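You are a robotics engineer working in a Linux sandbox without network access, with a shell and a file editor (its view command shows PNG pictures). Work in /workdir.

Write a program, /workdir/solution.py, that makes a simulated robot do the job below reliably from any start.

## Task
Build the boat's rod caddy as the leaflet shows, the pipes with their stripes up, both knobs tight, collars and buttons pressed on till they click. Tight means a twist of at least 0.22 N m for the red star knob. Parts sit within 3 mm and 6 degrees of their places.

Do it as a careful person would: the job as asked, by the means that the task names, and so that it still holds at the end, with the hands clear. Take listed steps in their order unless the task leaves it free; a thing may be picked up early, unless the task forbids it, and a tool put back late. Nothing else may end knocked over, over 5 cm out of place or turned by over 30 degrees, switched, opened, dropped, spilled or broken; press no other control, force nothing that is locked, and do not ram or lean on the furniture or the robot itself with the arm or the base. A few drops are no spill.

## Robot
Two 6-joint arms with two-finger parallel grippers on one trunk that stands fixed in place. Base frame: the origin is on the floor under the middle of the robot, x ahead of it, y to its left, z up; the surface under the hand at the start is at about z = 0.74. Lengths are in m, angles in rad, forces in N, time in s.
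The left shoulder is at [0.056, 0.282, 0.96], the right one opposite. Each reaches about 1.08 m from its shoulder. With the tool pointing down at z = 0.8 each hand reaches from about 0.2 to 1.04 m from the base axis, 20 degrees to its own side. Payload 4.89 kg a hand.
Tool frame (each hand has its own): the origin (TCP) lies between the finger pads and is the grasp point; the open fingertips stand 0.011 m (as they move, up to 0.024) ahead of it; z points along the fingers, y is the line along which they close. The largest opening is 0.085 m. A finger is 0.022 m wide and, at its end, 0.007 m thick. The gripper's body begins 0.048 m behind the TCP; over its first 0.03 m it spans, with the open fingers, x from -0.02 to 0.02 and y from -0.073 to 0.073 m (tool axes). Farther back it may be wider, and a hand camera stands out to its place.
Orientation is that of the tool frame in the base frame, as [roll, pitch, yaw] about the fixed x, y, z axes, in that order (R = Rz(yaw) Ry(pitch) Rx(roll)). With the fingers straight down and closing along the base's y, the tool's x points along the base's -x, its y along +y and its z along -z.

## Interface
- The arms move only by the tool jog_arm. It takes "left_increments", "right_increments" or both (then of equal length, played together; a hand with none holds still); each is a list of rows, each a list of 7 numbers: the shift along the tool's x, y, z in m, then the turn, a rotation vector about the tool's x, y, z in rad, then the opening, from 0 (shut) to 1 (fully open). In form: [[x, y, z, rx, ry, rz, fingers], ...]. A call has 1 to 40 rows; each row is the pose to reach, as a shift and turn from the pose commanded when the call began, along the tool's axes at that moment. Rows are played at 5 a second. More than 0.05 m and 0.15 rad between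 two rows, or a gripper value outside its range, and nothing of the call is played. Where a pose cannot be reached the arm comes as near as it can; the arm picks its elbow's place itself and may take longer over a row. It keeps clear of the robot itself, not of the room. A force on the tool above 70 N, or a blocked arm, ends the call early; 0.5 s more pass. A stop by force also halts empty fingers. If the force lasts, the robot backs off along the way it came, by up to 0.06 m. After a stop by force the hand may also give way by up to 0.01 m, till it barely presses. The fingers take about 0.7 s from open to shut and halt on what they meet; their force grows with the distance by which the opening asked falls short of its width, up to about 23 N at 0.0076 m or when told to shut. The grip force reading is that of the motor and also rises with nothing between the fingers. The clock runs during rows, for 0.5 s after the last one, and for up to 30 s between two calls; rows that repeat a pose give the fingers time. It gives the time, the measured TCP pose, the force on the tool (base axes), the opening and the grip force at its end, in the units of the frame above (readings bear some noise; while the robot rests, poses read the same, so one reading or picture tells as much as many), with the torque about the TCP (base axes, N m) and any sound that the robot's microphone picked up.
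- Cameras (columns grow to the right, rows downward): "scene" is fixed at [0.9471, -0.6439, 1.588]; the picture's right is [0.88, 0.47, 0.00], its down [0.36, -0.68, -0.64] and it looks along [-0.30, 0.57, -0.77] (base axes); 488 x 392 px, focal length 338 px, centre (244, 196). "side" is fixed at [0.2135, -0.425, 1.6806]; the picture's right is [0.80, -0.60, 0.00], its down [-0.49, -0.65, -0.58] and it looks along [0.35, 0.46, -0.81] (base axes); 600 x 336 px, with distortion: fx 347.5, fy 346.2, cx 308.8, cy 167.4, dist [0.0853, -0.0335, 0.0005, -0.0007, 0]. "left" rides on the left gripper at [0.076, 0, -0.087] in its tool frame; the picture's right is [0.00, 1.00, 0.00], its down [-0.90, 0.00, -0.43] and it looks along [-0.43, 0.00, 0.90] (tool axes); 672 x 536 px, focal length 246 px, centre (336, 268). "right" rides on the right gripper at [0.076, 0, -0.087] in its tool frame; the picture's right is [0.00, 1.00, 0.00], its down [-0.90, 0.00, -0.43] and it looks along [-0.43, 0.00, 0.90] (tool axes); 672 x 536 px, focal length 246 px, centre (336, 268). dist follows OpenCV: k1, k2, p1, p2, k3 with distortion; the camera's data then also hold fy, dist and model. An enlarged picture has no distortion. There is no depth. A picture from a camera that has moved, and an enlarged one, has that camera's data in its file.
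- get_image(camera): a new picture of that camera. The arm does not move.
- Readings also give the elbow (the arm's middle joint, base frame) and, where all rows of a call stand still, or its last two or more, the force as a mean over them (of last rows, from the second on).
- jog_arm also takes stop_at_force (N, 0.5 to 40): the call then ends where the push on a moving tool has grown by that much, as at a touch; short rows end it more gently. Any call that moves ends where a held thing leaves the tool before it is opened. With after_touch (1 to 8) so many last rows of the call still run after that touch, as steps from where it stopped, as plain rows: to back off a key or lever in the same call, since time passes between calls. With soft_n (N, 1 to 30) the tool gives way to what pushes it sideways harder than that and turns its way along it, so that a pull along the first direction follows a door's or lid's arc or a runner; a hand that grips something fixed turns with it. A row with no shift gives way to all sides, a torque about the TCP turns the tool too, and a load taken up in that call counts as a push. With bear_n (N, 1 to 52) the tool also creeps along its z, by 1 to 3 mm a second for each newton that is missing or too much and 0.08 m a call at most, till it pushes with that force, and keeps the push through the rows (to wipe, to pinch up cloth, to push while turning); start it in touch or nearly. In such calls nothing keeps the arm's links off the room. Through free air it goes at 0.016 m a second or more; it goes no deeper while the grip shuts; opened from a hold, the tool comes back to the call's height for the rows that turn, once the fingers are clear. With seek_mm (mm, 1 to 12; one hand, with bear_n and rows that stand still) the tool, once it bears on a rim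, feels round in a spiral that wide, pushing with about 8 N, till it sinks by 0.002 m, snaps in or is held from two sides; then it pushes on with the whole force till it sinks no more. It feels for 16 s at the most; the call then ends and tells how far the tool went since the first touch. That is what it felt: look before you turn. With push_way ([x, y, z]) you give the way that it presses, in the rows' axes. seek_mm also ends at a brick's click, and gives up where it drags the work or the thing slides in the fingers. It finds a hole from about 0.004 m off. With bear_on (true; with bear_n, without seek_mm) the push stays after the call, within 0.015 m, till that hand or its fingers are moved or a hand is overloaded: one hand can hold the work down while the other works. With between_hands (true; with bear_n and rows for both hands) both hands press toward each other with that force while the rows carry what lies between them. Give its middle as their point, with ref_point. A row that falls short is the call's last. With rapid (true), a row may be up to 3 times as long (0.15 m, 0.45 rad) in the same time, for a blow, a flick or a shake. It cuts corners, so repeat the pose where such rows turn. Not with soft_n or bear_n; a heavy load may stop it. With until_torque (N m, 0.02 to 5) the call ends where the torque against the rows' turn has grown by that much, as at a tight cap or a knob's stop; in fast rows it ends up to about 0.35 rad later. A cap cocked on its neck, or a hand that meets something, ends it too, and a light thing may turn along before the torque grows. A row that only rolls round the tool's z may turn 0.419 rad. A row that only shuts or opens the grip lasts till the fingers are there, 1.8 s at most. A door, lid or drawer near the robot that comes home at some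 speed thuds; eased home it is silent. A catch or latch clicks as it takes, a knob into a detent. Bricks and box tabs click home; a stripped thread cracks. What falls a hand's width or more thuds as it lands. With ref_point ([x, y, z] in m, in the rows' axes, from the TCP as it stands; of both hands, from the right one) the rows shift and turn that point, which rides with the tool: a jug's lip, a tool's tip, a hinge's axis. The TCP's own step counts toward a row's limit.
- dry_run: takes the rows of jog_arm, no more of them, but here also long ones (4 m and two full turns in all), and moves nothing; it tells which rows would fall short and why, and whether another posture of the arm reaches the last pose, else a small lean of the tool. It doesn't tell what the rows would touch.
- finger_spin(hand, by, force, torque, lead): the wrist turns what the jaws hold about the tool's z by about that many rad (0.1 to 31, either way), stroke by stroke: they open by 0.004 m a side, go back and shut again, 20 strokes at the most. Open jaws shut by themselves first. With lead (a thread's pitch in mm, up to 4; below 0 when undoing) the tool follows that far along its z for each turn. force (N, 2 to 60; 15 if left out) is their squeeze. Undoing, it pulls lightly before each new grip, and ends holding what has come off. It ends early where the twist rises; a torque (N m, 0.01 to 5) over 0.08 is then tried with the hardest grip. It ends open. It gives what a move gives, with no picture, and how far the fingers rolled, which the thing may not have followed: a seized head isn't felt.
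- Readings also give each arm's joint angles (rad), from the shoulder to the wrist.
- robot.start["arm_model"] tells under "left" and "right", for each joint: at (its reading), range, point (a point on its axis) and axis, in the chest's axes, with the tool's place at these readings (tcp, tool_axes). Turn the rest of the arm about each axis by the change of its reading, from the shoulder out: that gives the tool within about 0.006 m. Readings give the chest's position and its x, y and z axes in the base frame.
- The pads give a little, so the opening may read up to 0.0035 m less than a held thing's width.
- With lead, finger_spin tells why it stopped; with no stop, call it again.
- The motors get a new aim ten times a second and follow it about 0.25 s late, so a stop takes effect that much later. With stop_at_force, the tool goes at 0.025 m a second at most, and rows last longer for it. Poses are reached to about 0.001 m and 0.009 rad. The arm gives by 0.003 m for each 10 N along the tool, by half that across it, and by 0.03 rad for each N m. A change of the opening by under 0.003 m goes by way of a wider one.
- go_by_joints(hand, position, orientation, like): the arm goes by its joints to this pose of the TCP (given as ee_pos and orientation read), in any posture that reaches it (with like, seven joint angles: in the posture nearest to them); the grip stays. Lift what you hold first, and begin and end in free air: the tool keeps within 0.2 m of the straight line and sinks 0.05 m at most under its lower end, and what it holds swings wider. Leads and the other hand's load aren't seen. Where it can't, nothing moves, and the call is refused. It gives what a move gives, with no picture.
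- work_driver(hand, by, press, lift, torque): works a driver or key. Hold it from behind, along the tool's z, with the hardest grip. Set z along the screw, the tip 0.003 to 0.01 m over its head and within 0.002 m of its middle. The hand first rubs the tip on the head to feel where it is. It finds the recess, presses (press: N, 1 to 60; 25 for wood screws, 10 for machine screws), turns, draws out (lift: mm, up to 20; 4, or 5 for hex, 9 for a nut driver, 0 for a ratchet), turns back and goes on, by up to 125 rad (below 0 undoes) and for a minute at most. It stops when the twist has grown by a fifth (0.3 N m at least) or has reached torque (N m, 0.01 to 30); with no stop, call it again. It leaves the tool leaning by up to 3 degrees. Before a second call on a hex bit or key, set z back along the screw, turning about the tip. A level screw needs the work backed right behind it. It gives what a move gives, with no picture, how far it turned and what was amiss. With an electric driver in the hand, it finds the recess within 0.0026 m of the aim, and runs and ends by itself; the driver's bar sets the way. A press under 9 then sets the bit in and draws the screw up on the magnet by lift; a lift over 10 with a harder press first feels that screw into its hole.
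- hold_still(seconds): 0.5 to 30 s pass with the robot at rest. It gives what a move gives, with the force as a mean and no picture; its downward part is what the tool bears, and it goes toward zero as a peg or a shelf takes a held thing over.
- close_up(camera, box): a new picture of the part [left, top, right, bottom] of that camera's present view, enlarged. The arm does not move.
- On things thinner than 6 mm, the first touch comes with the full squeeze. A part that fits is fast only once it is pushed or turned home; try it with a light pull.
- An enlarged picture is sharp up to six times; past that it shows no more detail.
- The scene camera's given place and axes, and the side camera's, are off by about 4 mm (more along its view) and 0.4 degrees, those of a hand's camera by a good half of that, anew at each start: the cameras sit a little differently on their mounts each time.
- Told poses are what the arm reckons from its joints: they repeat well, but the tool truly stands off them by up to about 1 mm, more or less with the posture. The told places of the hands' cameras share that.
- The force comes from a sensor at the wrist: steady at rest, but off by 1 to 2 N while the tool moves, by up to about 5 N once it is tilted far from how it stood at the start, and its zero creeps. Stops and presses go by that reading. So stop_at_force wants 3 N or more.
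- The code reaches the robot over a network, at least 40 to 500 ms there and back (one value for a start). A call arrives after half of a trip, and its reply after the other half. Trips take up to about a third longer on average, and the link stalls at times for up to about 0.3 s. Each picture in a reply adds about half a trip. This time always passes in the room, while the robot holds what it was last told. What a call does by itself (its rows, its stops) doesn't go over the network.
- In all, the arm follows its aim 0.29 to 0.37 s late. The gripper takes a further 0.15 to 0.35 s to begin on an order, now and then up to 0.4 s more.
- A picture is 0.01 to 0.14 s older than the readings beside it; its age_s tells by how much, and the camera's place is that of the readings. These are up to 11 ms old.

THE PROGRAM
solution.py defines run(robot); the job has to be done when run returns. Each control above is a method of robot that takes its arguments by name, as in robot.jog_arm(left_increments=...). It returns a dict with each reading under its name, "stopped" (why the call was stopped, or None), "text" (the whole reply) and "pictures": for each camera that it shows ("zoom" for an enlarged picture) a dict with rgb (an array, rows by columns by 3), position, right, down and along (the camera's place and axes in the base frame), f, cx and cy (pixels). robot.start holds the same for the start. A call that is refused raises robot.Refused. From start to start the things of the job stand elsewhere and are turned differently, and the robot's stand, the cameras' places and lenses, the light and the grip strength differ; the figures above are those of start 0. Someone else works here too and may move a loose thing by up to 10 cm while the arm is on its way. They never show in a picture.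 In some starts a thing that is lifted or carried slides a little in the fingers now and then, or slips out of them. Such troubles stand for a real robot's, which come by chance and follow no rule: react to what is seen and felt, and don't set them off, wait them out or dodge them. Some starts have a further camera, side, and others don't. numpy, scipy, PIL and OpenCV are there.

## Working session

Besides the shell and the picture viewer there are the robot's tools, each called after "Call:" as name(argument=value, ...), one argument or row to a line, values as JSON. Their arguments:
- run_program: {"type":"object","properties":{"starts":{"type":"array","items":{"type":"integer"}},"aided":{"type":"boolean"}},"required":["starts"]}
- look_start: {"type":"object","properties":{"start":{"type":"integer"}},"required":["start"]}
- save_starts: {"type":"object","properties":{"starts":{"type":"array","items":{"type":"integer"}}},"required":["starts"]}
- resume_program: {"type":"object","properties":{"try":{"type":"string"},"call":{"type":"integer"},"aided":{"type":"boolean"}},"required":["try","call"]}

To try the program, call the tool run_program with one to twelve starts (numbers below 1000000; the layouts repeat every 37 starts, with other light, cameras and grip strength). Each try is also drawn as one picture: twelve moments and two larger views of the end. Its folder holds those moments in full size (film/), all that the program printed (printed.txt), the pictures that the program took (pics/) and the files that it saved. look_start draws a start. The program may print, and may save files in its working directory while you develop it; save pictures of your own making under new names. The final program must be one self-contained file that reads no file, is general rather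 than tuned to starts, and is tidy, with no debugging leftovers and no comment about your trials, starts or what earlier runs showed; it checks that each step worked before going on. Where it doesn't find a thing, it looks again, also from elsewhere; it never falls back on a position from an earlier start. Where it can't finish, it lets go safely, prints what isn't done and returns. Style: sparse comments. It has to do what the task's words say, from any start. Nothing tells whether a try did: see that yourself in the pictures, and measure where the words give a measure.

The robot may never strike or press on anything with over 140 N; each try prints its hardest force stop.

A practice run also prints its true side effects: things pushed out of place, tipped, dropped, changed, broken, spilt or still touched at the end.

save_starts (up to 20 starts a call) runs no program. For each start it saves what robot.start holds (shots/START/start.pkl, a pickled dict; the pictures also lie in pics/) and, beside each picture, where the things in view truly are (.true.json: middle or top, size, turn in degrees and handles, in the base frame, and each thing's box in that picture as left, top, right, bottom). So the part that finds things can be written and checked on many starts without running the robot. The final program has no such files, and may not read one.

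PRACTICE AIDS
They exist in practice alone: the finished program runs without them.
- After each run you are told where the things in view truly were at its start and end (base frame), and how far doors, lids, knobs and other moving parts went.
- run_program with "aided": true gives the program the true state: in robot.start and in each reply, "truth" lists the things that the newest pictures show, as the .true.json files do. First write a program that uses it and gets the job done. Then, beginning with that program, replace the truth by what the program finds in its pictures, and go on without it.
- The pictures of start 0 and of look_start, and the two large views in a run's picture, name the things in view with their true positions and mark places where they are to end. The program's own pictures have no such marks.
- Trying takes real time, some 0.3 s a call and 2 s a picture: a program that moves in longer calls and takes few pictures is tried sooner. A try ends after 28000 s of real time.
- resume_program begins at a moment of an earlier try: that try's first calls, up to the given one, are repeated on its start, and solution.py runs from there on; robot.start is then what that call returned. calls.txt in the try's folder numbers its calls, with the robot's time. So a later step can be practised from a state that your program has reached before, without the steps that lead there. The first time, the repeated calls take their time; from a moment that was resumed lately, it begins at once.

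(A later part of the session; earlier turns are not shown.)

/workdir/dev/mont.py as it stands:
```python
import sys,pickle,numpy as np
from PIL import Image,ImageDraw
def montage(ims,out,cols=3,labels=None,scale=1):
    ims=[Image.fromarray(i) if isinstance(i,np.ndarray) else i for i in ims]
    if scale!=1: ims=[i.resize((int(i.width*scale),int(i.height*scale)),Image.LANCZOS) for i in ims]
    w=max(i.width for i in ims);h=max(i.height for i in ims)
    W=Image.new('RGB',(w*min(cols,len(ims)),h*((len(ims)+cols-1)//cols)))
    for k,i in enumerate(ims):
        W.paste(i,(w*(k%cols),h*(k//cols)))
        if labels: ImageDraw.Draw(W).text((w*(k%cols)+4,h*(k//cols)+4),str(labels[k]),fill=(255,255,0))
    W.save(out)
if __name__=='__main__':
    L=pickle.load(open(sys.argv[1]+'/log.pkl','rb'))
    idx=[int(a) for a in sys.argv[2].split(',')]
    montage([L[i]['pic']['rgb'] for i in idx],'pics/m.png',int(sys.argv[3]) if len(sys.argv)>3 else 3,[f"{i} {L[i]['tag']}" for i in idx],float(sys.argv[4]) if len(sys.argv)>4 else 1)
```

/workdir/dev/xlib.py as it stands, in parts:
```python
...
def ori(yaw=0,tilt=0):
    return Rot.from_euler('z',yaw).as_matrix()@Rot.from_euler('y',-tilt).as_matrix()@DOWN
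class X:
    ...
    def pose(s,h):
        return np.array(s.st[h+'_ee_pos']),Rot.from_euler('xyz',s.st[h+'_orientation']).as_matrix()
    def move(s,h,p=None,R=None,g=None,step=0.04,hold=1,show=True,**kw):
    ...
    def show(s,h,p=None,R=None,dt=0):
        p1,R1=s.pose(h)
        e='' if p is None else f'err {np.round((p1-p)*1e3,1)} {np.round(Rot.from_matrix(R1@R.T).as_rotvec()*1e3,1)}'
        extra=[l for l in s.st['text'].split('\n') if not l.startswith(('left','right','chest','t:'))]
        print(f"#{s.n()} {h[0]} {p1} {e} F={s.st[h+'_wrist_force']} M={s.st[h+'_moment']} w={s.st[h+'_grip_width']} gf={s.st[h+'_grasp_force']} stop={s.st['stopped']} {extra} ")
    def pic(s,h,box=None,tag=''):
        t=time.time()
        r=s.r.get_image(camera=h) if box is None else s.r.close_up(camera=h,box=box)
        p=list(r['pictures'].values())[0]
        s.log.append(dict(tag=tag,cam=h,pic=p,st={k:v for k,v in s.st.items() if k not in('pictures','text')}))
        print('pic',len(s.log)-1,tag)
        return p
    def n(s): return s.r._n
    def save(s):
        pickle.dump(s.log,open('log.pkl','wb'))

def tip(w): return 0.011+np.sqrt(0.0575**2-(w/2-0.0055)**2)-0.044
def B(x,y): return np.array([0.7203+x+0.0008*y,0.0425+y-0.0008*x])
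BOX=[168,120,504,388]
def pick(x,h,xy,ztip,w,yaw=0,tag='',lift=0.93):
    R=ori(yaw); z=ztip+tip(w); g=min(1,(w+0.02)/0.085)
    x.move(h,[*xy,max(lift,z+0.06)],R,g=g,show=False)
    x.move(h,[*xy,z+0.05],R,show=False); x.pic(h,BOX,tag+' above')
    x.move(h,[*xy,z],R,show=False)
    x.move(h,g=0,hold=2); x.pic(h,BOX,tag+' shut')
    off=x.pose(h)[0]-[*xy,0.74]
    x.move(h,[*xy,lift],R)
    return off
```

Call:
run_program(
  starts=[0],
  aided=true,
)

```text
start 0: the program ran to its end; ended at 102 s after 57 calls; force stops 0; side effects: none; picture: runs/007_start0/film.png
truly, at the start (base frame, m): blue butt cup middle [0.577, -0.296, 0.754], turned 98.0 degrees; white rod pipe middle [0.622, 0.328, 0.822], turned 57.0 degrees; blue butt cup middle [0.869, -0.422, 0.754], turned 109.0 degrees; white rod pipe middle [0.829, 0.488, 0.822], turned -104.0 degrees; blue butt cup middle [0.804, -0.274, 0.754], turned -9.0 degrees; white rod pipe middle [0.91, 0.248, 0.822], turned 105.0 degrees; black post middle [0.921, 0.074, 0.782], turned 5.0 degrees; black post middle [0.725, -0.303, 0.782], turned -154.0 degrees; holed yoke board middle [0.837, 0.042, 0.746], turned -90.0 degrees; green pliers sheath middle [0.628, -0.412, 0.78], turned -50.0 degrees; orange lure cup middle [0.923, -0.136, 0.776], turned 74.0 degrees; flared collar middle [0.575, 0.182, 0.753], turned -59.0 degrees; yellow leash button middle [0.605, 0.461, 0.749], turned -142.0 degrees; flared collar middle [0.736, 0.41, 0.753], turned 59.0 degrees; yellow leash button middle [0.571, 0.011, 0.749], turned 60.0 degrees; flared collar middle [0.878, 0.361, 0.753], turned 73.0 degrees
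truly, at the end (base frame, m): blue butt cup middle [0.577, -0.296, 0.754], turned 98.0 degrees; white rod pipe middle [0.622, 0.328, 0.822], turned 57.0 degrees; blue butt cup middle [0.869, -0.422, 0.754], turned 109.0 degrees; white rod pipe middle [0.829, 0.488, 0.822], turned -104.0 degrees; blue butt cup middle [0.72, 0.017, 0.764], turned -9.0 degrees; white rod pipe middle [0.91, 0.248, 0.822], turned 105.0 degrees; black post middle [0.921, 0.074, 0.782], turned 5.0 degrees; black post middle [0.72, -0.158, 0.804], turned -154.0 degrees; holed yoke board middle [0.837, 0.042, 0.746], turned -90.0 degrees; green pliers sheath middle [0.628, -0.412, 0.78], turned -50.0 degrees; orange lure cup middle [0.923, -0.136, 0.776], turned 74.0 degrees; flared collar middle [0.575, 0.182, 0.753], turned -59.0 degrees; yellow leash button middle [0.605, 0.461, 0.749], turned -142.0 degrees; flared collar middle [0.736, 0.41, 0.753], turned 59.0 degrees; yellow leash button middle [0.677, 0.054, 0.771], turned 62.0 degrees; flared collar middle [0.878, 0.361, 0.753], turned 73.0 degrees
.7 0.7] [ 1.6 -2.  -3.6] F=[0.1, 0.4, -0.5] M=[-0.08, 0.01, -0.01] w=0.0492 gf=22.7 stop=None [] 
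#36 r [0.7204 0.0179 0.8149] err [ 0.1  0.4 -0. ] [ 1.6 -2.  -3.6] F=[0.3, 0.4, -0.2] M=[-0.07, 0.04, 0.0] w=0.0492 gf=22.6 stop=None [] 
pic 8 cup hover
#38 r [0.7204 0.0174 0.7973] err [ 0.1 -0.1 12.4] [ 0.4 -2.  -3.6] F=[-0.7, -0.7, -0.1] M=[-0.03, 0.03, 0.01] w=0.0492 gf=22.4 stop=stopped in row 12 (right hand): the force on the tool changed by as much as was asked; the commanded pose now lies on the row's line, as far along as the tool got ["stopped in row 12 (right hand): the force on the tool changed by as much as was asked; the commanded pose now lies on the row's line, as far along as the tool got"] 
#39 r [0.7204 0.0173 0.7876] err [ 0.  -0.1 -9.7] [ 1.2 -0.   0. ] F=[-3.1, -2.1, 9.7] M=[-0.03, 0.04, 0.02] w=0.0492 gf=23.0 stop=None [] 
#40 r [0.7204 0.0172 0.7877] err [ 0.  -0.1  0.1] [0. 0. 0.] F=[0.1, 0.2, -0.1] M=[-0.02, 0.01, 0.01] w=0.0684 gf=0.1 stop=None [] 
#41 r [0.7204 0.0182 0.8349] err [ 0.1  0.7 -5. ] [0. 0. 0.] F=[0.2, 0.1, -0.3] M=[-0.02, 0.03, -0.02] w=0.0684 gf=0.1 stop=None [] 
pic 9 cup done
pic 10 post above
#48 r [ 0.7266 -0.3022  0.8145] err [ 1.6  0.8 -4.7] [1.6 3.  5.6] F=[0.2, 0.3, 0.2] M=[-0.01, 0.05, 0.0] w=0.0236 gf=23.1 stop=None [] 
pic 11 post shut
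#50 r [ 0.7265 -0.3022  0.9853] err [ 1.5  0.8 -4.7] [1.6 5.  5.6] F=[0.5, 0.2, -0.5] M=[-0.03, 0.07, -0.01] w=0.0236 gf=22.9 stop=None [] 
#52 r [ 0.721  -0.1565  0.9497] err [ 0.9  1.  -4.8] [-5.6 -0.   5.6] F=[0.2, 0.0, -0.3] M=[0.01, 0.04, -0.01] w=0.0236 gf=22.6 stop=None [] 
pic 12 post hover
#54 r [ 0.7212 -0.1573  0.9115] err [ 1.1  0.2 -5. ] [-8.6 -2.   4.6] F=[2.1, -3.0, 0.3] M=[-0.1, -0.05, 0.01] w=0.0236 gf=22.7 stop=None [] 
#55 r [ 0.7218 -0.1579  0.8366] err [ 0.6 -0.6  2.1] [-3.6  2.   5.6] F=[-0.2, -0.7, 1.3] M=[0.0, -0.02, 0.0] w=0.0236 gf=23.0 stop=stopped in row 18 (right hand): the force on the tool changed by as much as was asked; the commanded pose now lies on the row's line, as far along as the tool got ["stopped in row 18 (right hand): the force on the tool changed by as much as was asked; the commanded pose now lies on the row's line, as far along as the tool got"] 
#56 r [ 0.7217 -0.1579  0.8366] err [-0.1  0.   0. ] [0. 0. 0.] F=[0.1, 0.5, 0.1] M=[-0.07, 0.01, 0.0] w=0.0424 gf=0.1 stop=None [] 
#57 r [ 0.7205 -0.1577  0.9164] err [ 0.4 -0.2 -0.1] [0. 0. 0.] F=[-0.2, 0.4, -0.7] M=[-0.06, -0.03, -0.01] w=0.0424 gf=0.0 stop=None [] 
pic 13 post done
```

```bash
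cd /workdir; d=$(ls -d runs/* | tail -1); cut -c1-420 $d/printed.txt | head -34;  python3 dev/mont.py $d 0,1,2,3,4,5,6,7,8,9,10,11,12,13 5 0.6
```

```text
pic 0 button above
#7 l [0.5714 0.0113 0.7676] err [ 0.4  0.3 -0.7] [-0.6  0.  -0.6] F=[0.0, -0.3, -0.1] M=[0.04, 0.02, 0.02] w=0.0196 gf=22.7 stop=None [] 
pic 1 button shut
#9 l [0.5707 0.0113 0.9299] err [-0.3  0.3 -0.1] [-0.6  0.  -0.6] F=[0.0, 0.0, -0.2] M=[0.0, -0.02, -0.01] w=0.0196 gf=23.1 stop=None [] 
#11 l [0.6777 0.0551 0.8091] err [ 0.4  0.1 -0.5] [-0.6  0.  -0.6] F=[0.1, -0.8, -0.3] M=[0.09, 0.0, 0.0] w=0.0196 gf=22.9 stop=None [] 
pic 2 button hover
#13 l [0.6776 0.0555 0.7993] err [ 0.3  0.5 11.7] [ 1.6 -0.  -0.6] F=[-0.3, 1.4, 0.5] M=[-0.02, -0.01, 0.01] w=0.0196 gf=22.3 stop=stopped in row 8 (left hand): the force on the tool changed by as much as was asked; the commanded pose now lies on the row's line, as far along as the tool got ["stopped in row 8 (left hand): the force on the tool changed by as much as was asked; the commanded pose now lies on the row's 
#14 l [0.6775 0.0564 0.7941] err [-0.1  0.9 -5.2] [ 4. -2.  0.] F=[-2.2, 4.5, 10.0] M=[0.17, -0.01, 0.0] w=0.0196 gf=23.0 stop=None [] 
#15 l [0.6776 0.0546 0.7885] err [ 0.1 -1.8 -5.6] [-5.2 -3.  -1. ] F=[-3.3, 0.3, 18.6] M=[0.03, 0.03, 0.0] w=0.0196 gf=22.3 stop=None ['heard: snap'] 
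#16 l [0.6777 0.0541 0.7865] err [ 0.1 -0.5 -2. ] [ 0.  1. -0.] F=[-6.8, 2.4, 28.6] M=[0.03, 0.1, 0.0] w=0.0196 gf=22.3 stop=None [] 
#17 l [0.6776 0.0541 0.7866] err [-0.1  0.   0.1] [-0. -1.  0.] F=[-0.2, 0.2, -0.3] M=[-0.05, -0.05, 0.0] w=0.038 gf=0.0 stop=None [] 
#18 l [0.6775 0.057  0.8154] err [  0.2   2.  -14.2] [-0. -1.  0.] F=[-0.2, -0.3, -0.5] M=[0.01, -0.04, -0.02] w=0.038 gf=0.1 stop=None [] 
pic 3 button done
pic 4 gripper
pic 5 gripper
pic 6 cup above
#32 r [ 0.8038 -0.2734  0.7779] err [-0.2  0.6  0.5] [ 1.6 -2.  -3.6] F=[0.4, 0.4, 0.2] M=[-0.05, 0.05, 0.0] w=0.0492 gf=22.8 stop=None [] 
pic 7 cup shut
#34 r [ 0.8044 -0.2733  0.9307] err [0.4 0.7 0.7] [ 1.6 -2.  -3.6] F=[0.1, 0.4, -0.5] M=[-0.08, 0.01, -0.01] w=0.0492 gf=22.7 stop=None [] 
#36 r [0.7204 0.0179 0.8149] err [ 0.1  0.4 -0. ] [ 1.6 -2.  -3.6] F=[0.3, 0.4, -0.2] M=[-0.07, 0.04, 0.0] w=0.0492 gf=22.6 stop=None [] 
pic 8 cup hover
#38 r [0.7204 0.0174 0.7973] err [ 0.1 -0.1 12.4] [ 0.4 -2.  -3.6] F=[-0.7, -0.7, -0.1] M=[-0.03, 0.03, 0.01] w=0.0492 gf=22.4 stop=stopped in row 12 (right hand): the force on the tool changed by as much as was asked; the commanded pose now lies on the row's line, as far along as the tool got ["stopped in row 12 (right hand): the force on the tool changed by as much as was asked; the commanded pose now lies on the r
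#39 r [0.7204 0.0173 0.7876] err [ 0.  -0.1 -9.7] [ 1.2 -0.   0. ] F=[-3.1, -2.1, 9.7] M=[-0.03, 0.04, 0.02] w=0.0492 gf=23.0 stop=None [] 
#40 r [0.7204 0.0172 0.7877] err [ 0.  -0.1  0.1] [0. 0. 0.] F=[0.1, 0.2, -0.1] M=[-0.02, 0.01, 0.01] w=0.0684 gf=0.1 stop=None [] 
#41 r [0.7204 0.0182 0.8349] err [ 0.1  0.7 -5. ] [0. 0. 0.] F=[0.2, 0.1, -0.3] M=[-0.02, 0.03, -0.02] w=0.0684 gf=0.1 stop=None [] 
pic 9 cup done
pic 10 post above
#48 r [ 0.7266 -0.3022  0.8145] err [ 1.6  0.8 -4.7] [1.6 3.  5.6] F=[0.2, 0.3, 0.2] M=[-0.01, 0.05, 0.0] w=0.0236 gf=23.1 stop=None [] 
pic 11 post shut
#50 r [ 0.7265 -0.3022  0.9853] err [ 1.5  0.8 -4.7] [1.6 5.  5.6] F=[0.5, 0.2, -0.5] M=[-0.03, 0.07, -0.01] w=0.0236 gf=22.9 stop=None [] 
#52 r [ 0.721  -0.1565  0.9497] err [ 0.9  1.  -4.8] [-5.6 -0.   5.6] F=[0.2, 0.0, -0.3] M=[0.01, 0.04, -0.01] w=0.0236 gf=22.6 stop=None [] 
pic 12 post hover
#54 r [ 0.7212 -0.1573  0.9115] err [ 1.1  0.2 -5. ] [-8.6 -2.   4.6] F=[2.1, -3.0, 0.3] M=[-0.1, -0.05, 0.01] w=0.0236 gf=22.7 stop=None [] 
#55 r [ 0.7218 -0.1579  0.8366] err [ 0.6 -0.6  2.1] [-3.6  2.   5.6] F=[-0.2, -0.7, 1.3] M=[0.0, -0.02, 0.0] w=0.0236 gf=23.0 stop=stopped in row 18 (right hand): the force on the tool changed by as much as was asked; the commanded pose now lies on the row's line, as far along as the tool got ["stopped in row 18 (right hand): the force on the tool changed by as much as was asked; the commanded pose now lies on the r
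```

View /workdir/pics/m.png

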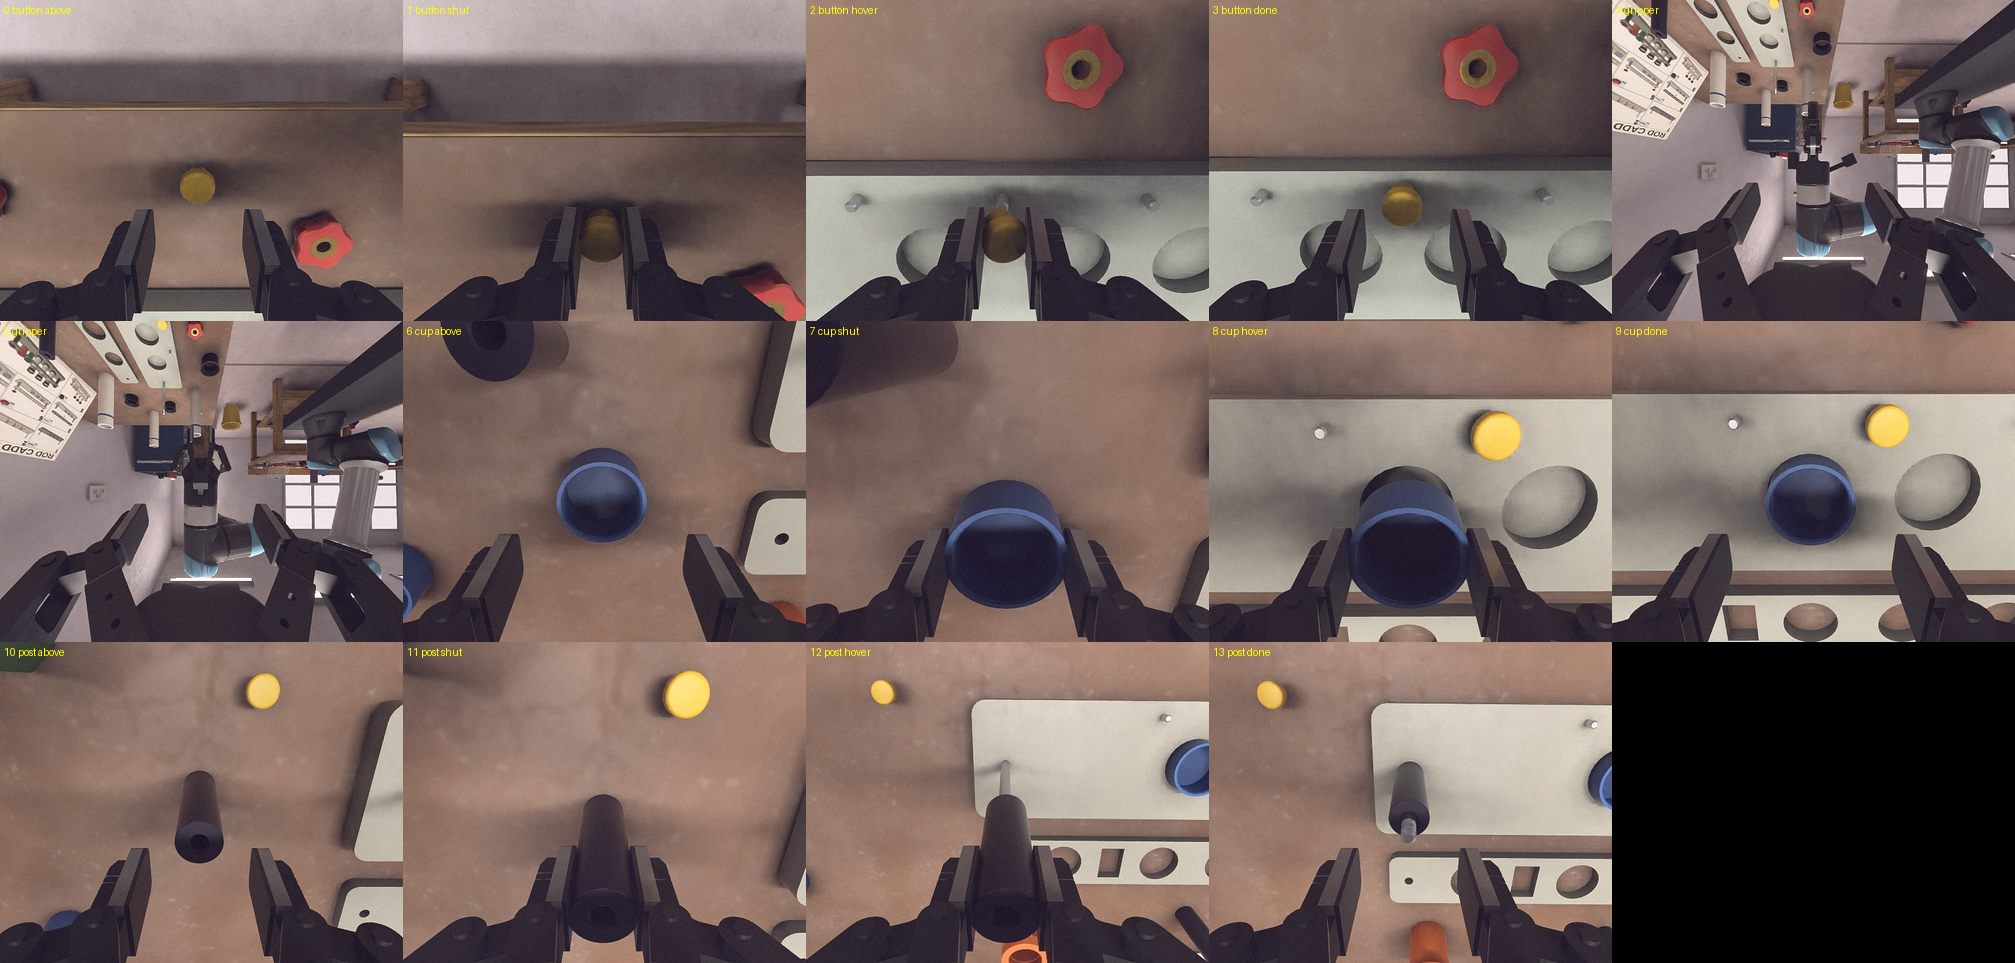

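```bash
cd /workdir; python3 - <<'EOF'
s=open('dev/xlib.py').read()
s=s.replace("stop={s.st['stopped']} {extra}","{[e[:150] for e in extra]}")
s=s.replace("def pick(x,h,xy,ztip,w,yaw=0,tag='',lift=0.93):\n    R=ori(yaw); z=ztip+tip(w)","def pick(x,h,xy,ztip,w,yaw=0,tag='',lift=0.93,tilt=0):\n    R=ori(yaw,tilt); z=ztip+tip(w)")
s=s.replace("    x.move(h,[*xy,z+0.05],R,show=False); x.pic","    x.fix(h); x.move(h,[*xy,z+0.05],R,show=False); x.pic")
s=s.replace("    def n(s)","""    def fix(s,h):
        p,R=s.cmd[h]; p1,R1=s.pose(h)
        if np.linalg.norm(p-p1)>0.0012 or np.linalg.norm(Rot.from_matrix(R@R1.T).as_rotvec())>0.004:
            s.cmd[h]=(p1,R1); s.move(h,p,R,show=False)
    def n(s)""")
open('dev/xlib.py','w').write(s)
EOF
cat > dev/e4.py <<'EOF'
def run(robot):
    x=X(robot); x.g['right']=0.5
    x.move('right',[0.55,-0.45,1.09],show=False)
    h='left'
    x.move(h,[0.8,0.15,1.0],ori(-0.3,0.3),show=False)
    off=pick(x,h,[0.921,0.074],0.79,0.023,yaw=-0.3,tilt=0.3,tag='post',lift=0.99)
    t=np.r_[B(0,0.2),0.762]+off*[0,0,1]
    x.move(h,[0.75,0.1,0.99],show=False)
    x.move(h,t+[0,0,0.14],show=False); x.fix(h); x.move(h,t+[0,0,0.118]); x.pic(h,BOX,'post hover')
    x.move(h,t+[0,0,-0.002],stop_at_force=8,step=0.004)
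    x.move(h,g=0.5,hold=2,show=False); x.move(h,t+[0,0,0.12])
    # yoke
    xy=np.array([0.8372,0.0424+0.0125])
    off=pick(x,h,xy,0.7415,0.038,tag='yoke',lift=0.91)
    x.pic(h,None,'yoke held')
    t=np.r_[B(0,0.0125),0.847]+off*[0,0,1]
    x.move(h,t+[0,0,0.04],ori(0),show=False); x.fix(h); x.move(h,t+[0,0,0.03]); x.pic(h,None,'yoke hover')
    x.move('right',[0.70,-0.25,0.96],ori(1.2),g=1,show=False); x.pic('right',BOX,'yoke hover')
    x.move(h,t+[0,0,-0.002],stop_at_force=5,step=0.002); x.pic('right',BOX,'yoke down'); x.pic(h,None,'yoke down')
    x.save()
EOF
cat dev/xlib.py dev/e4.py > solution.py
```

```text
(no output)
```

Call:
resume_program(
  try="runs/007_start0",
  call=57,
  aided=true,
)

```text
start 0: the program ran to its end; ended at 159 s after 34 calls; force stops 0; side effects: none; picture: runs/008_start0/film.png
truly, at the start (base frame, m): blue butt cup middle [0.577, -0.296, 0.754], turned 98.0 degrees; white rod pipe middle [0.622, 0.328, 0.822], turned 57.0 degrees; blue butt cup middle [0.869, -0.422, 0.754], turned 109.0 degrees; white rod pipe middle [0.829, 0.488, 0.822], turned -104.0 degrees; blue butt cup middle [0.804, -0.274, 0.754], turned -9.0 degrees; white rod pipe middle [0.91, 0.248, 0.822], turned 105.0 degrees; black post middle [0.921, 0.074, 0.782], turned 5.0 degrees; black post middle [0.725, -0.303, 0.782], turned -154.0 degrees; holed yoke board middle [0.837, 0.042, 0.746], turned -90.0 degrees; green pliers sheath middle [0.628, -0.412, 0.78], turned -50.0 degrees; orange lure cup middle [0.923, -0.136, 0.776], turned 74.0 degrees; flared collar middle [0.575, 0.182, 0.753], turned -59.0 degrees; yellow leash button middle [0.605, 0.461, 0.749], turned -142.0 degrees; flared collar middle [0.736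, 0.41, 0.753], turned 59.0 degrees; yellow leash button middle [0.571, 0.011, 0.749], turned 60.0 degrees; flared collar middle [0.878, 0.361, 0.753], turned 73.0 degrees
truly, at the end (base frame, m): blue butt cup middle [0.577, -0.296, 0.754], turned 98.0 degrees; white rod pipe middle [0.622, 0.328, 0.822], turned 57.0 degrees; blue butt cup middle [0.869, -0.422, 0.754], turned 109.0 degrees; white rod pipe middle [0.829, 0.488, 0.822], turned -104.0 degrees; blue butt cup middle [0.72, 0.017, 0.764], turned -9.0 degrees; white rod pipe middle [0.91, 0.248, 0.822], turned 105.0 degrees; black post middle [0.72, 0.242, 0.804], turned 4.0 degrees; black post middle [0.72, -0.158, 0.804], turned -154.0 degrees; holed yoke board middle [0.833, 0.043, 0.746], turned -94.0 degrees; green pliers sheath middle [0.628, -0.412, 0.78], turned -50.0 degrees; orange lure cup middle [0.923, -0.136, 0.776], turned 74.0 degrees; flared collar middle [0.575, 0.182, 0.753], turned -59.0 degrees; yellow leash button middle [0.605, 0.461, 0.749], turned -142.0 degrees; flared collar middle [0.736, 0.41, 0.753], turned 59.0 degrees; yellow leash button middle [0.677, 0.054, 0.771], turned 62.0 degrees; flared collar middle [0.878, 0.361, 0.753], turned 73.0 degrees
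pic 0 post above
#9 l [0.9205 0.0741 0.8138] err [-0.5  0.1 -0.4] [-4.2  4.4 -1.2] F=[1.1, -0.2, 0.8] M=[0.0, 0.14, 0.0] w=0.0232 gf=22.9 [] 
pic 1 post shut
#11 l [0.921  0.0739 0.9899] err [ 0.  -0.1 -0.1] [-4.2  4.4 -1.2] F=[0.6, 0.0, 0.5] M=[0.01, 0.09, 0.02] w=0.0232 gf=23.0 [] 
#15 l [0.7206 0.2425 0.954 ] err [ 0.1 -0.   0.2] [ 0.3 -4.3 -1.1] F=[0.9, -0.2, 0.4] M=[0.02, 0.14, 0.02] w=0.0232 gf=22.7 [] 
pic 2 post hover
#17 l [0.7203 0.2419 0.8355] err [-0.2 -0.6  1.7] [-2.6 -3.4 -2.1] F=[-1.7, -4.4, 5.4] M=[-0.02, 0.18, 0.02] w=0.0232 gf=23.0 [] 
#19 l [0.7203 0.243  0.9562] err [-0.2  0.5  0.4] [ 5.7  0.3 -1.9] F=[1.0, -0.6, 0.9] M=[0.08, 0.18, 0.01] w=0.0424 gf=0.1 [] 
pic 3 yoke above
#24 l [0.8373 0.0555 0.7638] err [ 0.1  0.6 -0.6] [ 1.6 -2.  -1.6] F=[-0.2, 0.3, 0.2] M=[-0.08, -0.02, 0.0] w=0.0372 gf=22.7 [] 
pic 4 yoke shut
#26 l [0.8369 0.0549 0.9097] err [-0.3 -0.  -0.3] [ 1.6 -2.  -1.6] F=[-0.1, 0.1, -1.1] M=[-0.03, -0.03, -0.01] w=0.0 gf=18.8 [] 
pic 5 yoke held
#29 l [0.7204 0.0544 0.9012] err [ 0.1 -0.6  0.4] [-0. -4. -0.] F=[0.1, 0.1, -0.2] M=[-0.01, 0.01, -0.01] w=0.0 gf=18.3 [] 
pic 6 yoke hover
pic 7 yoke hover
#33 l [0.7203 0.0544 0.8696] err [-0.  -0.6  0.8] [-0. -2. -0.] F=[-0.2, -0.1, -0.5] M=[0.0, -0.04, 0.0] w=0.0 gf=18.9 [] 
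pic 8 yoke down
pic 9 yoke down
```

```bash
cd /workdir; d=$(ls -d runs/* | tail -1); echo $d; cut -c1-320 $d/printed.txt | head -8;  python3 dev/mont.py $d 1,2,3,4,5,6,7,8,9 3 0.8
```

```text
runs/008_start0
pic 0 post above
#9 l [0.9205 0.0741 0.8138] err [-0.5  0.1 -0.4] [-4.2  4.4 -1.2] F=[1.1, -0.2, 0.8] M=[0.0, 0.14, 0.0] w=0.0232 gf=22.9 [] 
pic 1 post shut
#11 l [0.921  0.0739 0.9899] err [ 0.  -0.1 -0.1] [-4.2  4.4 -1.2] F=[0.6, 0.0, 0.5] M=[0.01, 0.09, 0.02] w=0.0232 gf=23.0 [] 
#15 l [0.7206 0.2425 0.954 ] err [ 0.1 -0.   0.2] [ 0.3 -4.3 -1.1] F=[0.9, -0.2, 0.4] M=[0.02, 0.14, 0.02] w=0.0232 gf=22.7 [] 
pic 2 post hover
#17 l [0.7203 0.2419 0.8355] err [-0.2 -0.6  1.7] [-2.6 -3.4 -2.1] F=[-1.7, -4.4, 5.4] M=[-0.02, 0.18, 0.02] w=0.0232 gf=23.0 [] 
#19 l [0.7203 0.243  0.9562] err [-0.2  0.5  0.4] [ 5.7  0.3 -1.9] F=[1.0, -0.6, 0.9] M=[0.08, 0.18, 0.01] w=0.0424 gf=0.1 [] 
```

View /workdir/pics/m.png

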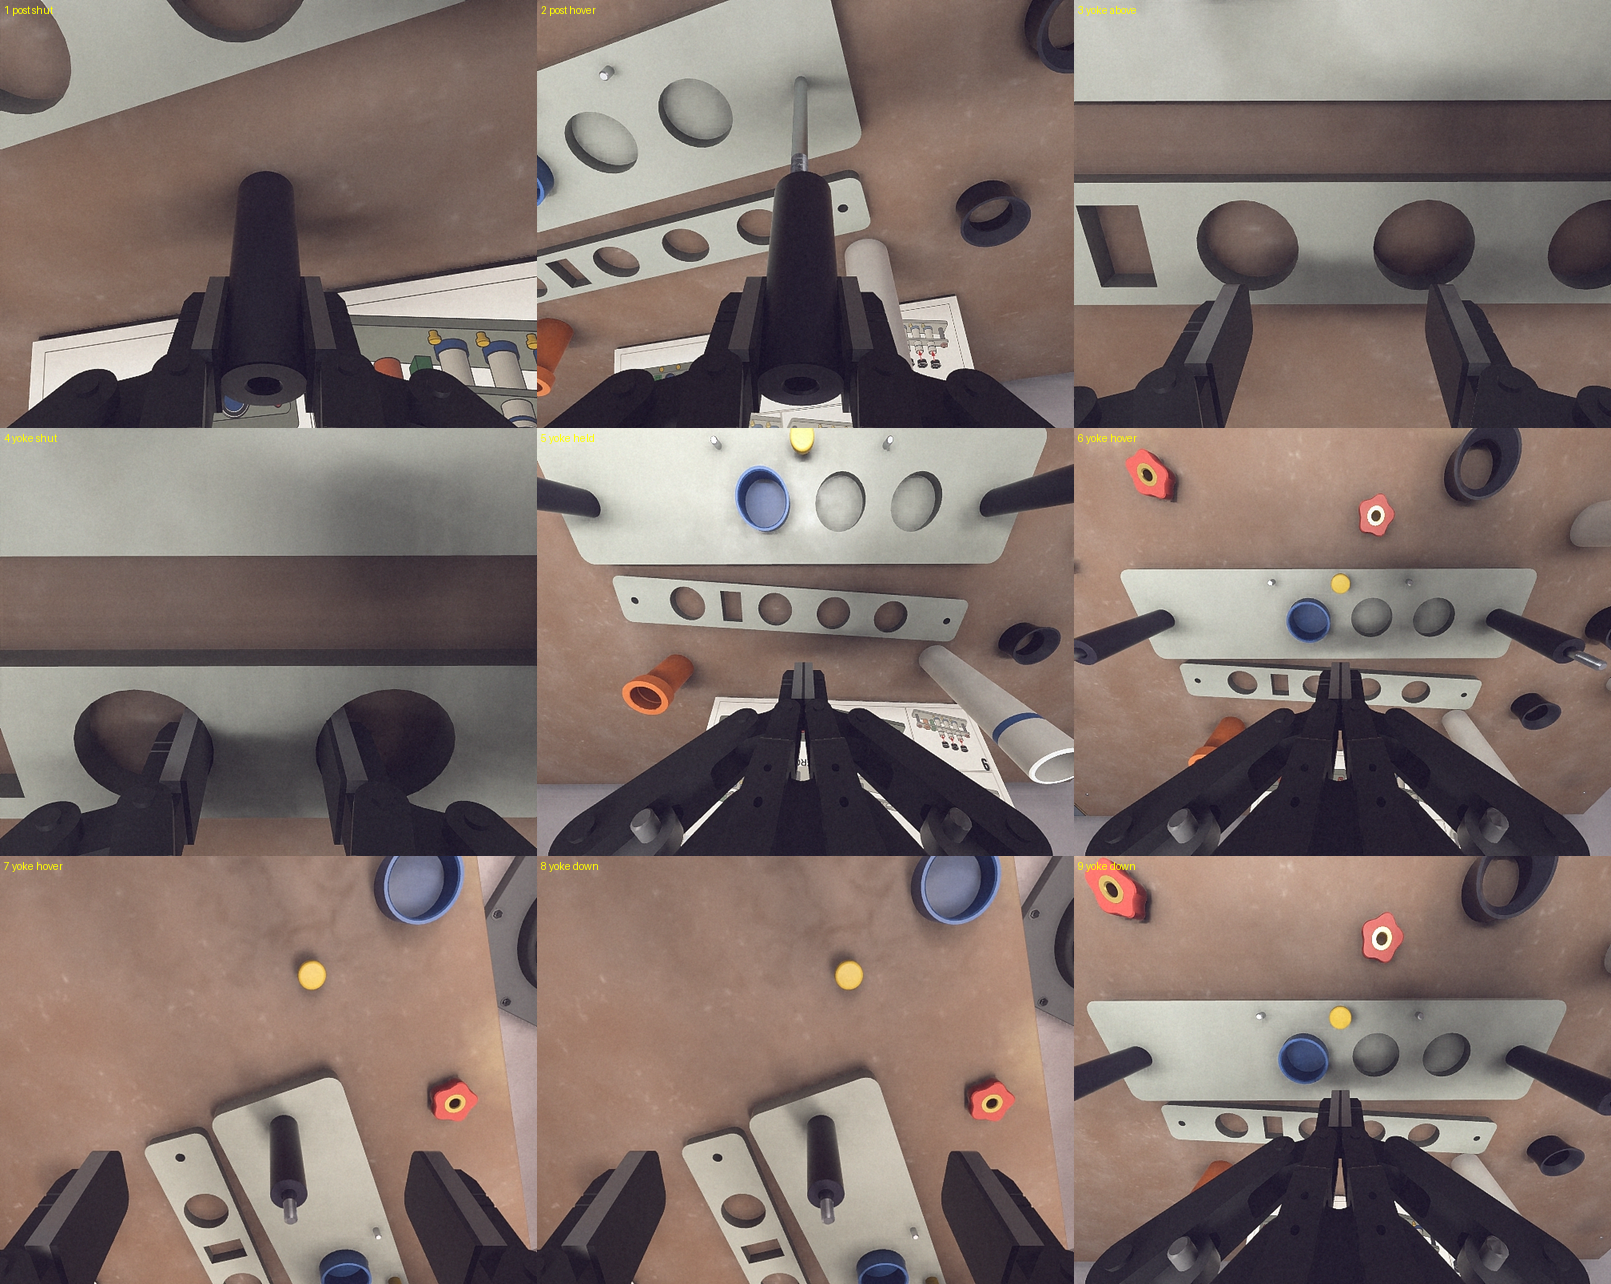

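```bash
cd /workdir; tail -22 runs/008_start0/calls.txt | head -14 | cut -c1-100
cat > dev/e5.py <<'EOF'
def run(robot):
    x=X(robot); x.g['left']=0.5
    h='left'
    x.move(h,[0.75,0.1,0.96],ori(0),show=False)
    xy=np.array([0.8372,0.0424+0.0125])
    z=0.7415+tip(0.038)
    x.move(h,[*xy,0.85],g=0.7,show=False); x.fix(h); x.move(h,[*xy,z]); x.move(h,g=0,hold=2)
    for dz in (0.003,0.008,0.02):
        x.move(h,[*xy,z+dz],step=0.002,hold=2); x.pic(h,None,f'web {dz}')
    x.st=robot.hold_still(seconds=3); x.show(h)
    x.move(h,[*xy,z],step=0.004); x.move(h,g=0.7); x.move(h,[*xy,0.85],g=0.7,show=False)
    xy=np.array([0.8372,0.0424+0.003]); z=0.7415+tip(0.058)
    x.move(h,[*xy,0.85],ori(-np.pi/2),g=0.9,show=False); x.fix(h); x.move(h,[*xy,z]); x.move(h,g=0,hold=2)
    for dz in (0.008,0.02):
        x.move(h,[*xy,z+dz],step=0.002,hold=2); x.pic(h,None,f'wide {dz}')
    x.move(h,[*xy,0.91],step=0.02); x.pic(h,None,'wide')
    x.save()
EOF
cat dev/xlib.py dev/e5.py > solution.py
```

```text
70 124.7 s jog_arm
71 126.0 s jog_arm
72 126.2 s close_up
73 133.3 s jog_arm
74 135.6 s jog_arm
75 137.4 s jog_arm
76 139.8 s jog_arm
77 141.5 s jog_arm
78 141.6 s close_up
79 143.2 s jog_arm
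80 145.2 s jog_arm
81 145.4 s close_up
82 147.3 s jog_arm
83 147.5 s get_image
```

Call:
resume_program(
  try="runs/008_start0",
  call=75,
  aided=true,
)

```text
start 0: the program ran to its end; ended at 178 s after 24 calls; force stops 0; side effects: caddy yoke is still touched; picture: runs/009_start0/film.png
truly, at the start (base frame, m): blue butt cup middle [0.577, -0.296, 0.754], turned 98.0 degrees; white rod pipe middle [0.622, 0.328, 0.822], turned 57.0 degrees; blue butt cup middle [0.869, -0.422, 0.754], turned 109.0 degrees; white rod pipe middle [0.829, 0.488, 0.822], turned -104.0 degrees; blue butt cup middle [0.804, -0.274, 0.754], turned -9.0 degrees; white rod pipe middle [0.91, 0.248, 0.822], turned 105.0 degrees; black post middle [0.921, 0.074, 0.782], turned 5.0 degrees; black post middle [0.725, -0.303, 0.782], turned -154.0 degrees; holed yoke board middle [0.837, 0.042, 0.746], turned -90.0 degrees; green pliers sheath middle [0.628, -0.412, 0.78], turned -50.0 degrees; orange lure cup middle [0.923, -0.136, 0.776], turned 74.0 degrees; flared collar middle [0.575, 0.182, 0.753], turned -59.0 degrees; yellow leash button middle [0.605, 0.461, 0.749], turned -142.0 degrees; flared collar middle [0.736, 0.41, 0.753], turned 59.0 degrees; yellow leash button middle [0.571, 0.011, 0.749], turned 60.0 degrees; flared collar middle [0.878, 0.361, 0.753], turned 73.0 degrees
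truly, at the end (base frame, m): blue butt cup middle [0.577, -0.296, 0.754], turned 98.0 degrees; white rod pipe middle [0.622, 0.328, 0.822], turned 57.0 degrees; blue butt cup middle [0.869, -0.422, 0.754], turned 109.0 degrees; white rod pipe middle [0.829, 0.488, 0.822], turned -104.0 degrees; blue butt cup middle [0.72, 0.017, 0.764], turned -9.0 degrees; white rod pipe middle [0.91, 0.248, 0.822], turned 105.0 degrees; black post middle [0.72, 0.242, 0.804], turned 4.0 degrees; black post middle [0.72, -0.158, 0.804], turned -154.0 degrees; holed yoke board middle [0.837, 0.042, 0.895], turned -90.0 degrees; green pliers sheath middle [0.628, -0.412, 0.78], turned -50.0 degrees; orange lure cup middle [0.923, -0.136, 0.776], turned 74.0 degrees; flared collar middle [0.575, 0.182, 0.753], turned -59.0 degrees; yellow leash button middle [0.605, 0.461, 0.749], turned -142.0 degrees; flared collar middle [0.736, 0.41, 0.753], turned 59.0 degrees; yellow leash button middle [0.677, 0.054, 0.771], turned 62.0 degrees; flared collar middle [0.878, 0.361, 0.753], turned 73.0 degrees
#4 l [0.8376 0.0541 0.7648] err [ 0.4 -0.8  0.4] [-1.6 -0.   0.6] F=[-0.1, -0.4, -0.3] M=[0.05, -0.03, 0.01] w=0.06 gf=0.0 [] 
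#5 l [0.8377 0.0541 0.765 ] err [ 0.5 -0.8  0.6] [-1.6 -2.   0.6] F=[0.0, 0.1, 0.1] M=[-0.31, -0.1, 0.08] w=0.0372 gf=22.4 [] 
#6 l [0.8376 0.0541 0.7673] err [ 0.4 -0.8 -0.1] [-1.6 -2.   0.6] F=[0.4, -0.1, -2.0] M=[0.03, 0.05, -0.01] w=0.0372 gf=22.8 [] 
pic 0 web 0.003
#8 l [0.8375 0.0541 0.7726] err [ 0.3 -0.8  0.2] [-1.6 -2.   0.6] F=[0.0, 0.4, -2.1] M=[-0.04, -0.01, -0.01] w=0.0372 gf=22.4 [] 
pic 1 web 0.008
#10 l [0.8375 0.0543 0.7853] err [ 0.3 -0.6  0.9] [-1.6 -2.   0.6] F=[-0.3, 0.1, -2.2] M=[0.0, -0.05, -0.01] w=0.0372 gf=22.5 [] 
pic 2 web 0.02
#12 l [0.8375 0.0543 0.7852]  F=[-0.6, 0.0, -2.1] M=[0.01, -0.1, -0.01] w=0.0372 gf=22.3 [] 
#13 l [0.8377 0.0543 0.7651] err [ 0.5 -0.6  0.7] [-1.6 -2.   0.6] F=[-0.5, -0.2, -1.4] M=[-0.23, -0.06, -0.06] w=0.0372 gf=22.5 [] 
#14 l [0.8377 0.0543 0.7651] err [ 0.5 -0.6  0.7] [-1.6 -2.   0.6] F=[0.0, -0.2, -0.5] M=[0.02, -0.01, 0.0] w=0.06 gf=0.1 [] 
#18 l [0.8379 0.0454 0.7606] err [ 0.7  0.  -0.4] [ 2.  -5.6 -5.8] F=[-0.1, 0.1, 0.0] M=[-0.02, -0.02, -0.01] w=0.0768 gf=0.0 [] 
#19 l [0.8379 0.0454 0.7608] err [ 0.7  0.  -0.2] [ 2.  -3.6 -5.8] F=[0.3, 0.6, 0.0] M=[-0.19, 0.08, -0.02] w=0.058 gf=23.3 [] 
#20 l [0.8377 0.0454 0.7689] err [ 0.5  0.  -0.1] [ 2.  -5.6 -5.8] F=[0.1, -0.3, -2.1] M=[0.05, -0.01, -0.01] w=0.058 gf=22.7 [] 
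pic 3 wide 0.008
#22 l [0.8377 0.0453 0.7804] err [ 0.5 -0.1 -0.6] [ 2.  -5.6 -5.8] F=[0.4, 0.1, -2.2] M=[-0.03, 0.03, -0.03] w=0.058 gf=22.7 [] 
pic 4 wide 0.02
#24 l [0.8369 0.045  0.9098] err [-0.3 -0.4 -0.2] [ 2.  -5.6 -5.8] F=[-0.1, 0.4, -2.5] M=[-0.06, -0.02, 0.0] w=0.058 gf=22.4 [] 
pic 5 wide
```

```bash
cd /workdir; d=$(ls -d runs/* | tail -1); echo $d; python3 dev/mont.py $d 0,1,2,3,4,5 3 0.7
```

```text
runs/009_start0
```

View /workdir/pics/m.png

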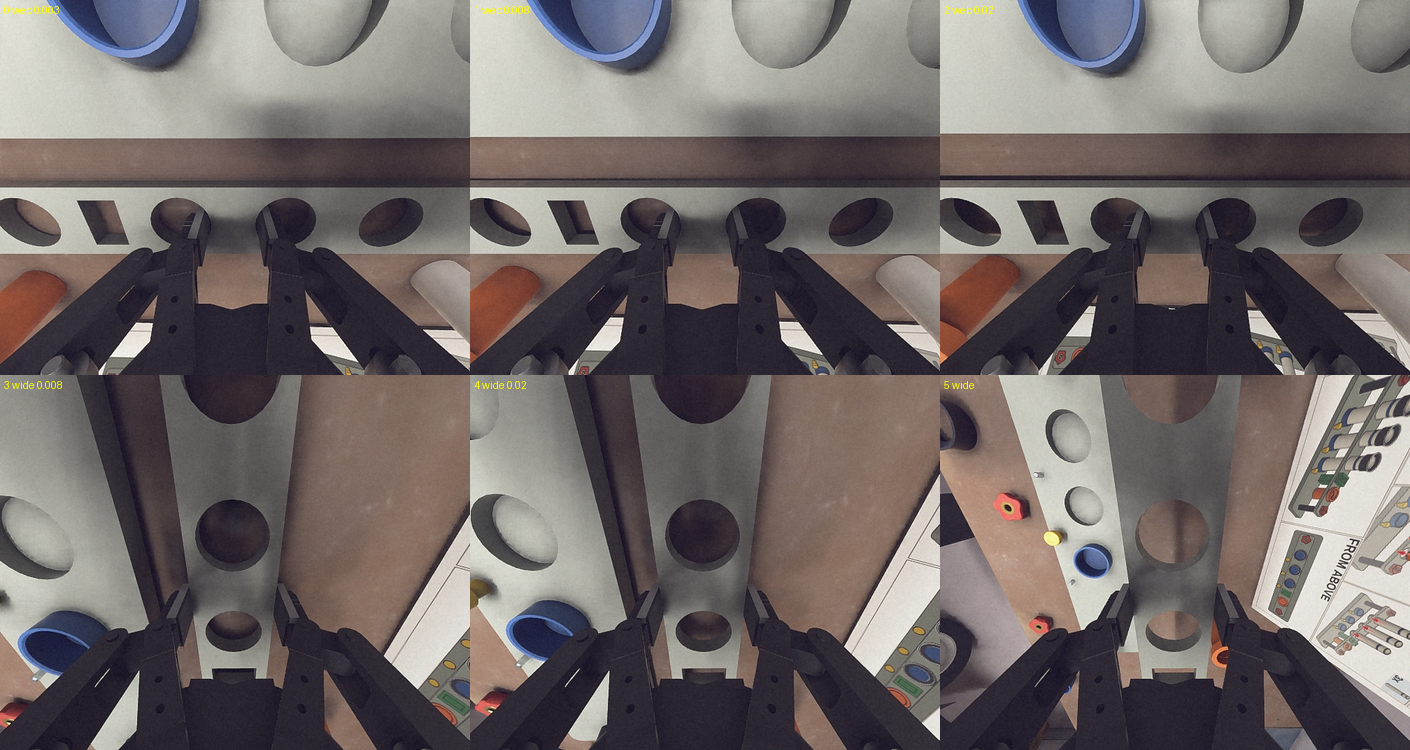

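```bash
cd /workdir; cat > dev/e5.py <<'EOF'
def run(robot):
    x=X(robot); x.g['left']=0.5
    h='left'
    x.move(h,[0.75,0.1,0.96],ori(0),show=False)
    xy=np.array([0.8372,0.0424+0.0125])
    z=0.7415+tip(0.038)
    x.move(h,[*xy,0.85],g=0.7,show=False); x.fix(h); x.move(h,[*xy,z]); x.move(h,g=0,hold=2)
    for st in (0.01,0.02,0.03,0.045):
        x.move(h,[*xy,z+0.146],step=st,hold=2); x.pic(h,None,f'web {st}')
        if x.st['left_grip_width']<0.01: break
        x.move(h,[*xy,z+0.002],step=0.01)
    x.save()
EOF
cat dev/xlib.py dev/e5.py > solution.py
```

```text
(no output)
```

Call:
resume_program(
  try="runs/008_start0",
  call=75,
  aided=true,
)

```text
start 0: the program ran to its end; ended at 174 s after 16 calls; force stops 0; side effects: caddy yoke is still touched; picture: runs/010_start0/film.png
truly, at the start (base frame, m): blue butt cup middle [0.577, -0.296, 0.754], turned 98.0 degrees; white rod pipe middle [0.622, 0.328, 0.822], turned 57.0 degrees; blue butt cup middle [0.869, -0.422, 0.754], turned 109.0 degrees; white rod pipe middle [0.829, 0.488, 0.822], turned -104.0 degrees; blue butt cup middle [0.804, -0.274, 0.754], turned -9.0 degrees; white rod pipe middle [0.91, 0.248, 0.822], turned 105.0 degrees; black post middle [0.921, 0.074, 0.782], turned 5.0 degrees; black post middle [0.725, -0.303, 0.782], turned -154.0 degrees; holed yoke board middle [0.837, 0.042, 0.746], turned -90.0 degrees; green pliers sheath middle [0.628, -0.412, 0.78], turned -50.0 degrees; orange lure cup middle [0.923, -0.136, 0.776], turned 74.0 degrees; flared collar middle [0.575, 0.182, 0.753], turned -59.0 degrees; yellow leash button middle [0.605, 0.461, 0.749], turned -142.0 degrees; flared collar middle [0.736, 0.41, 0.753], turned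 59.0 degrees; yellow leash button middle [0.571, 0.011, 0.749], turned 60.0 degrees; flared collar middle [0.878, 0.361, 0.753], turned 73.0 degrees
truly, at the end (base frame, m): blue butt cup middle [0.577, -0.296, 0.754], turned 98.0 degrees; white rod pipe middle [0.622, 0.328, 0.822], turned 57.0 degrees; blue butt cup middle [0.869, -0.422, 0.754], turned 109.0 degrees; white rod pipe middle [0.829, 0.488, 0.822], turned -104.0 degrees; blue butt cup middle [0.72, 0.017, 0.764], turned -9.0 degrees; white rod pipe middle [0.91, 0.248, 0.822], turned 105.0 degrees; black post middle [0.72, 0.242, 0.804], turned 4.0 degrees; black post middle [0.72, -0.158, 0.804], turned -154.0 degrees; holed yoke board middle [0.838, 0.042, 0.746], turned -90.0 degrees; green pliers sheath middle [0.628, -0.412, 0.78], turned -50.0 degrees; orange lure cup middle [0.923, -0.136, 0.776], turned 74.0 degrees; flared collar middle [0.575, 0.182, 0.753], turned -59.0 degrees; yellow leash button middle [0.605, 0.461, 0.749], turned -142.0 degrees; flared collar middle [0.736, 0.41, 0.753], turned 59.0 degrees; yellow leash button middle [0.677, 0.054, 0.771], turned 62.0 degrees; flared collar middle [0.878, 0.361, 0.753], turned 73.0 degrees
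#4 l [0.8377 0.0539 0.7652] err [ 0.5 -1.   0.8] [-3.6  0.  -0.4] F=[-0.3, -0.3, -0.1] M=[0.05, -0.05, 0.01] w=0.06 gf=0.0 [] 
#5 l [0.8377 0.0539 0.7653] err [ 0.5 -1.   0.9] [-1.6 -2.  -0.4] F=[-0.4, 0.4, 3.0] M=[0.0, 0.14, 0.07] w=0.0372 gf=22.2 [] 
#6 l [0.8374 0.0547 0.9102] err [ 0.2 -0.2 -0.2] [-1.6  0.  -0.4] F=[0.3, 0.0, -2.0] M=[0.01, 0.03, -0.01] w=0.0372 gf=22.5 [] 
pic 0 web 0.01
#8 l [0.8375 0.0546 0.7664] err [ 0.3 -0.3  0. ] [-1.6 -2.  -0.4] F=[-0.1, -0.1, -2.3] M=[0.02, -0.01, 0.01] w=0.0372 gf=22.3 [] 
#9 l [0.8374 0.0544 0.9106] err [ 0.2 -0.5  0.2] [-1.6  0.  -0.4] F=[0.1, -0.5, -2.0] M=[0.08, 0.0, 0.01] w=0.0372 gf=22.1 [] 
pic 1 web 0.02
#11 l [0.8375 0.0541 0.7669] err [ 0.3 -0.8  0.5] [-1.6 -2.  -0.4] F=[-0.1, -0.2, -1.9] M=[0.05, -0.02, 0.0] w=0.0372 gf=22.6 [] 
#12 l [0.8375 0.0542 0.9105] err [ 0.3 -0.7  0.1] [-1.6  0.  -0.4] F=[0.1, -0.2, -2.2] M=[0.04, -0.02, -0.01] w=0.0372 gf=22.5 [] 
pic 2 web 0.03
#14 l [0.8378 0.0543 0.7679] err [ 0.6 -0.6  1.5] [-3.6 -2.  -0.4] F=[-0.4, -0.7, 0.6] M=[0.4, -0.03, 0.01] w=0.0372 gf=22.3 [] 
#15 l [0.8372 0.0543 0.9108] err [ 0.  -0.6  0.4] [-1.6  0.  -0.4] F=[-0.2, -0.1, -2.2] M=[0.02, -0.04, -0.01] w=0.0372 gf=22.6 [] 
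pic 3 web 0.045
#17 l [0.8381 0.0544 0.7713] err [ 0.9 -0.5  4.9] [-5.6 -3.   0.6] F=[-1.5, 0.1, 5.9] M=[-0.12, 0.03, -0.03] w=0.0372 gf=22.6 []
```

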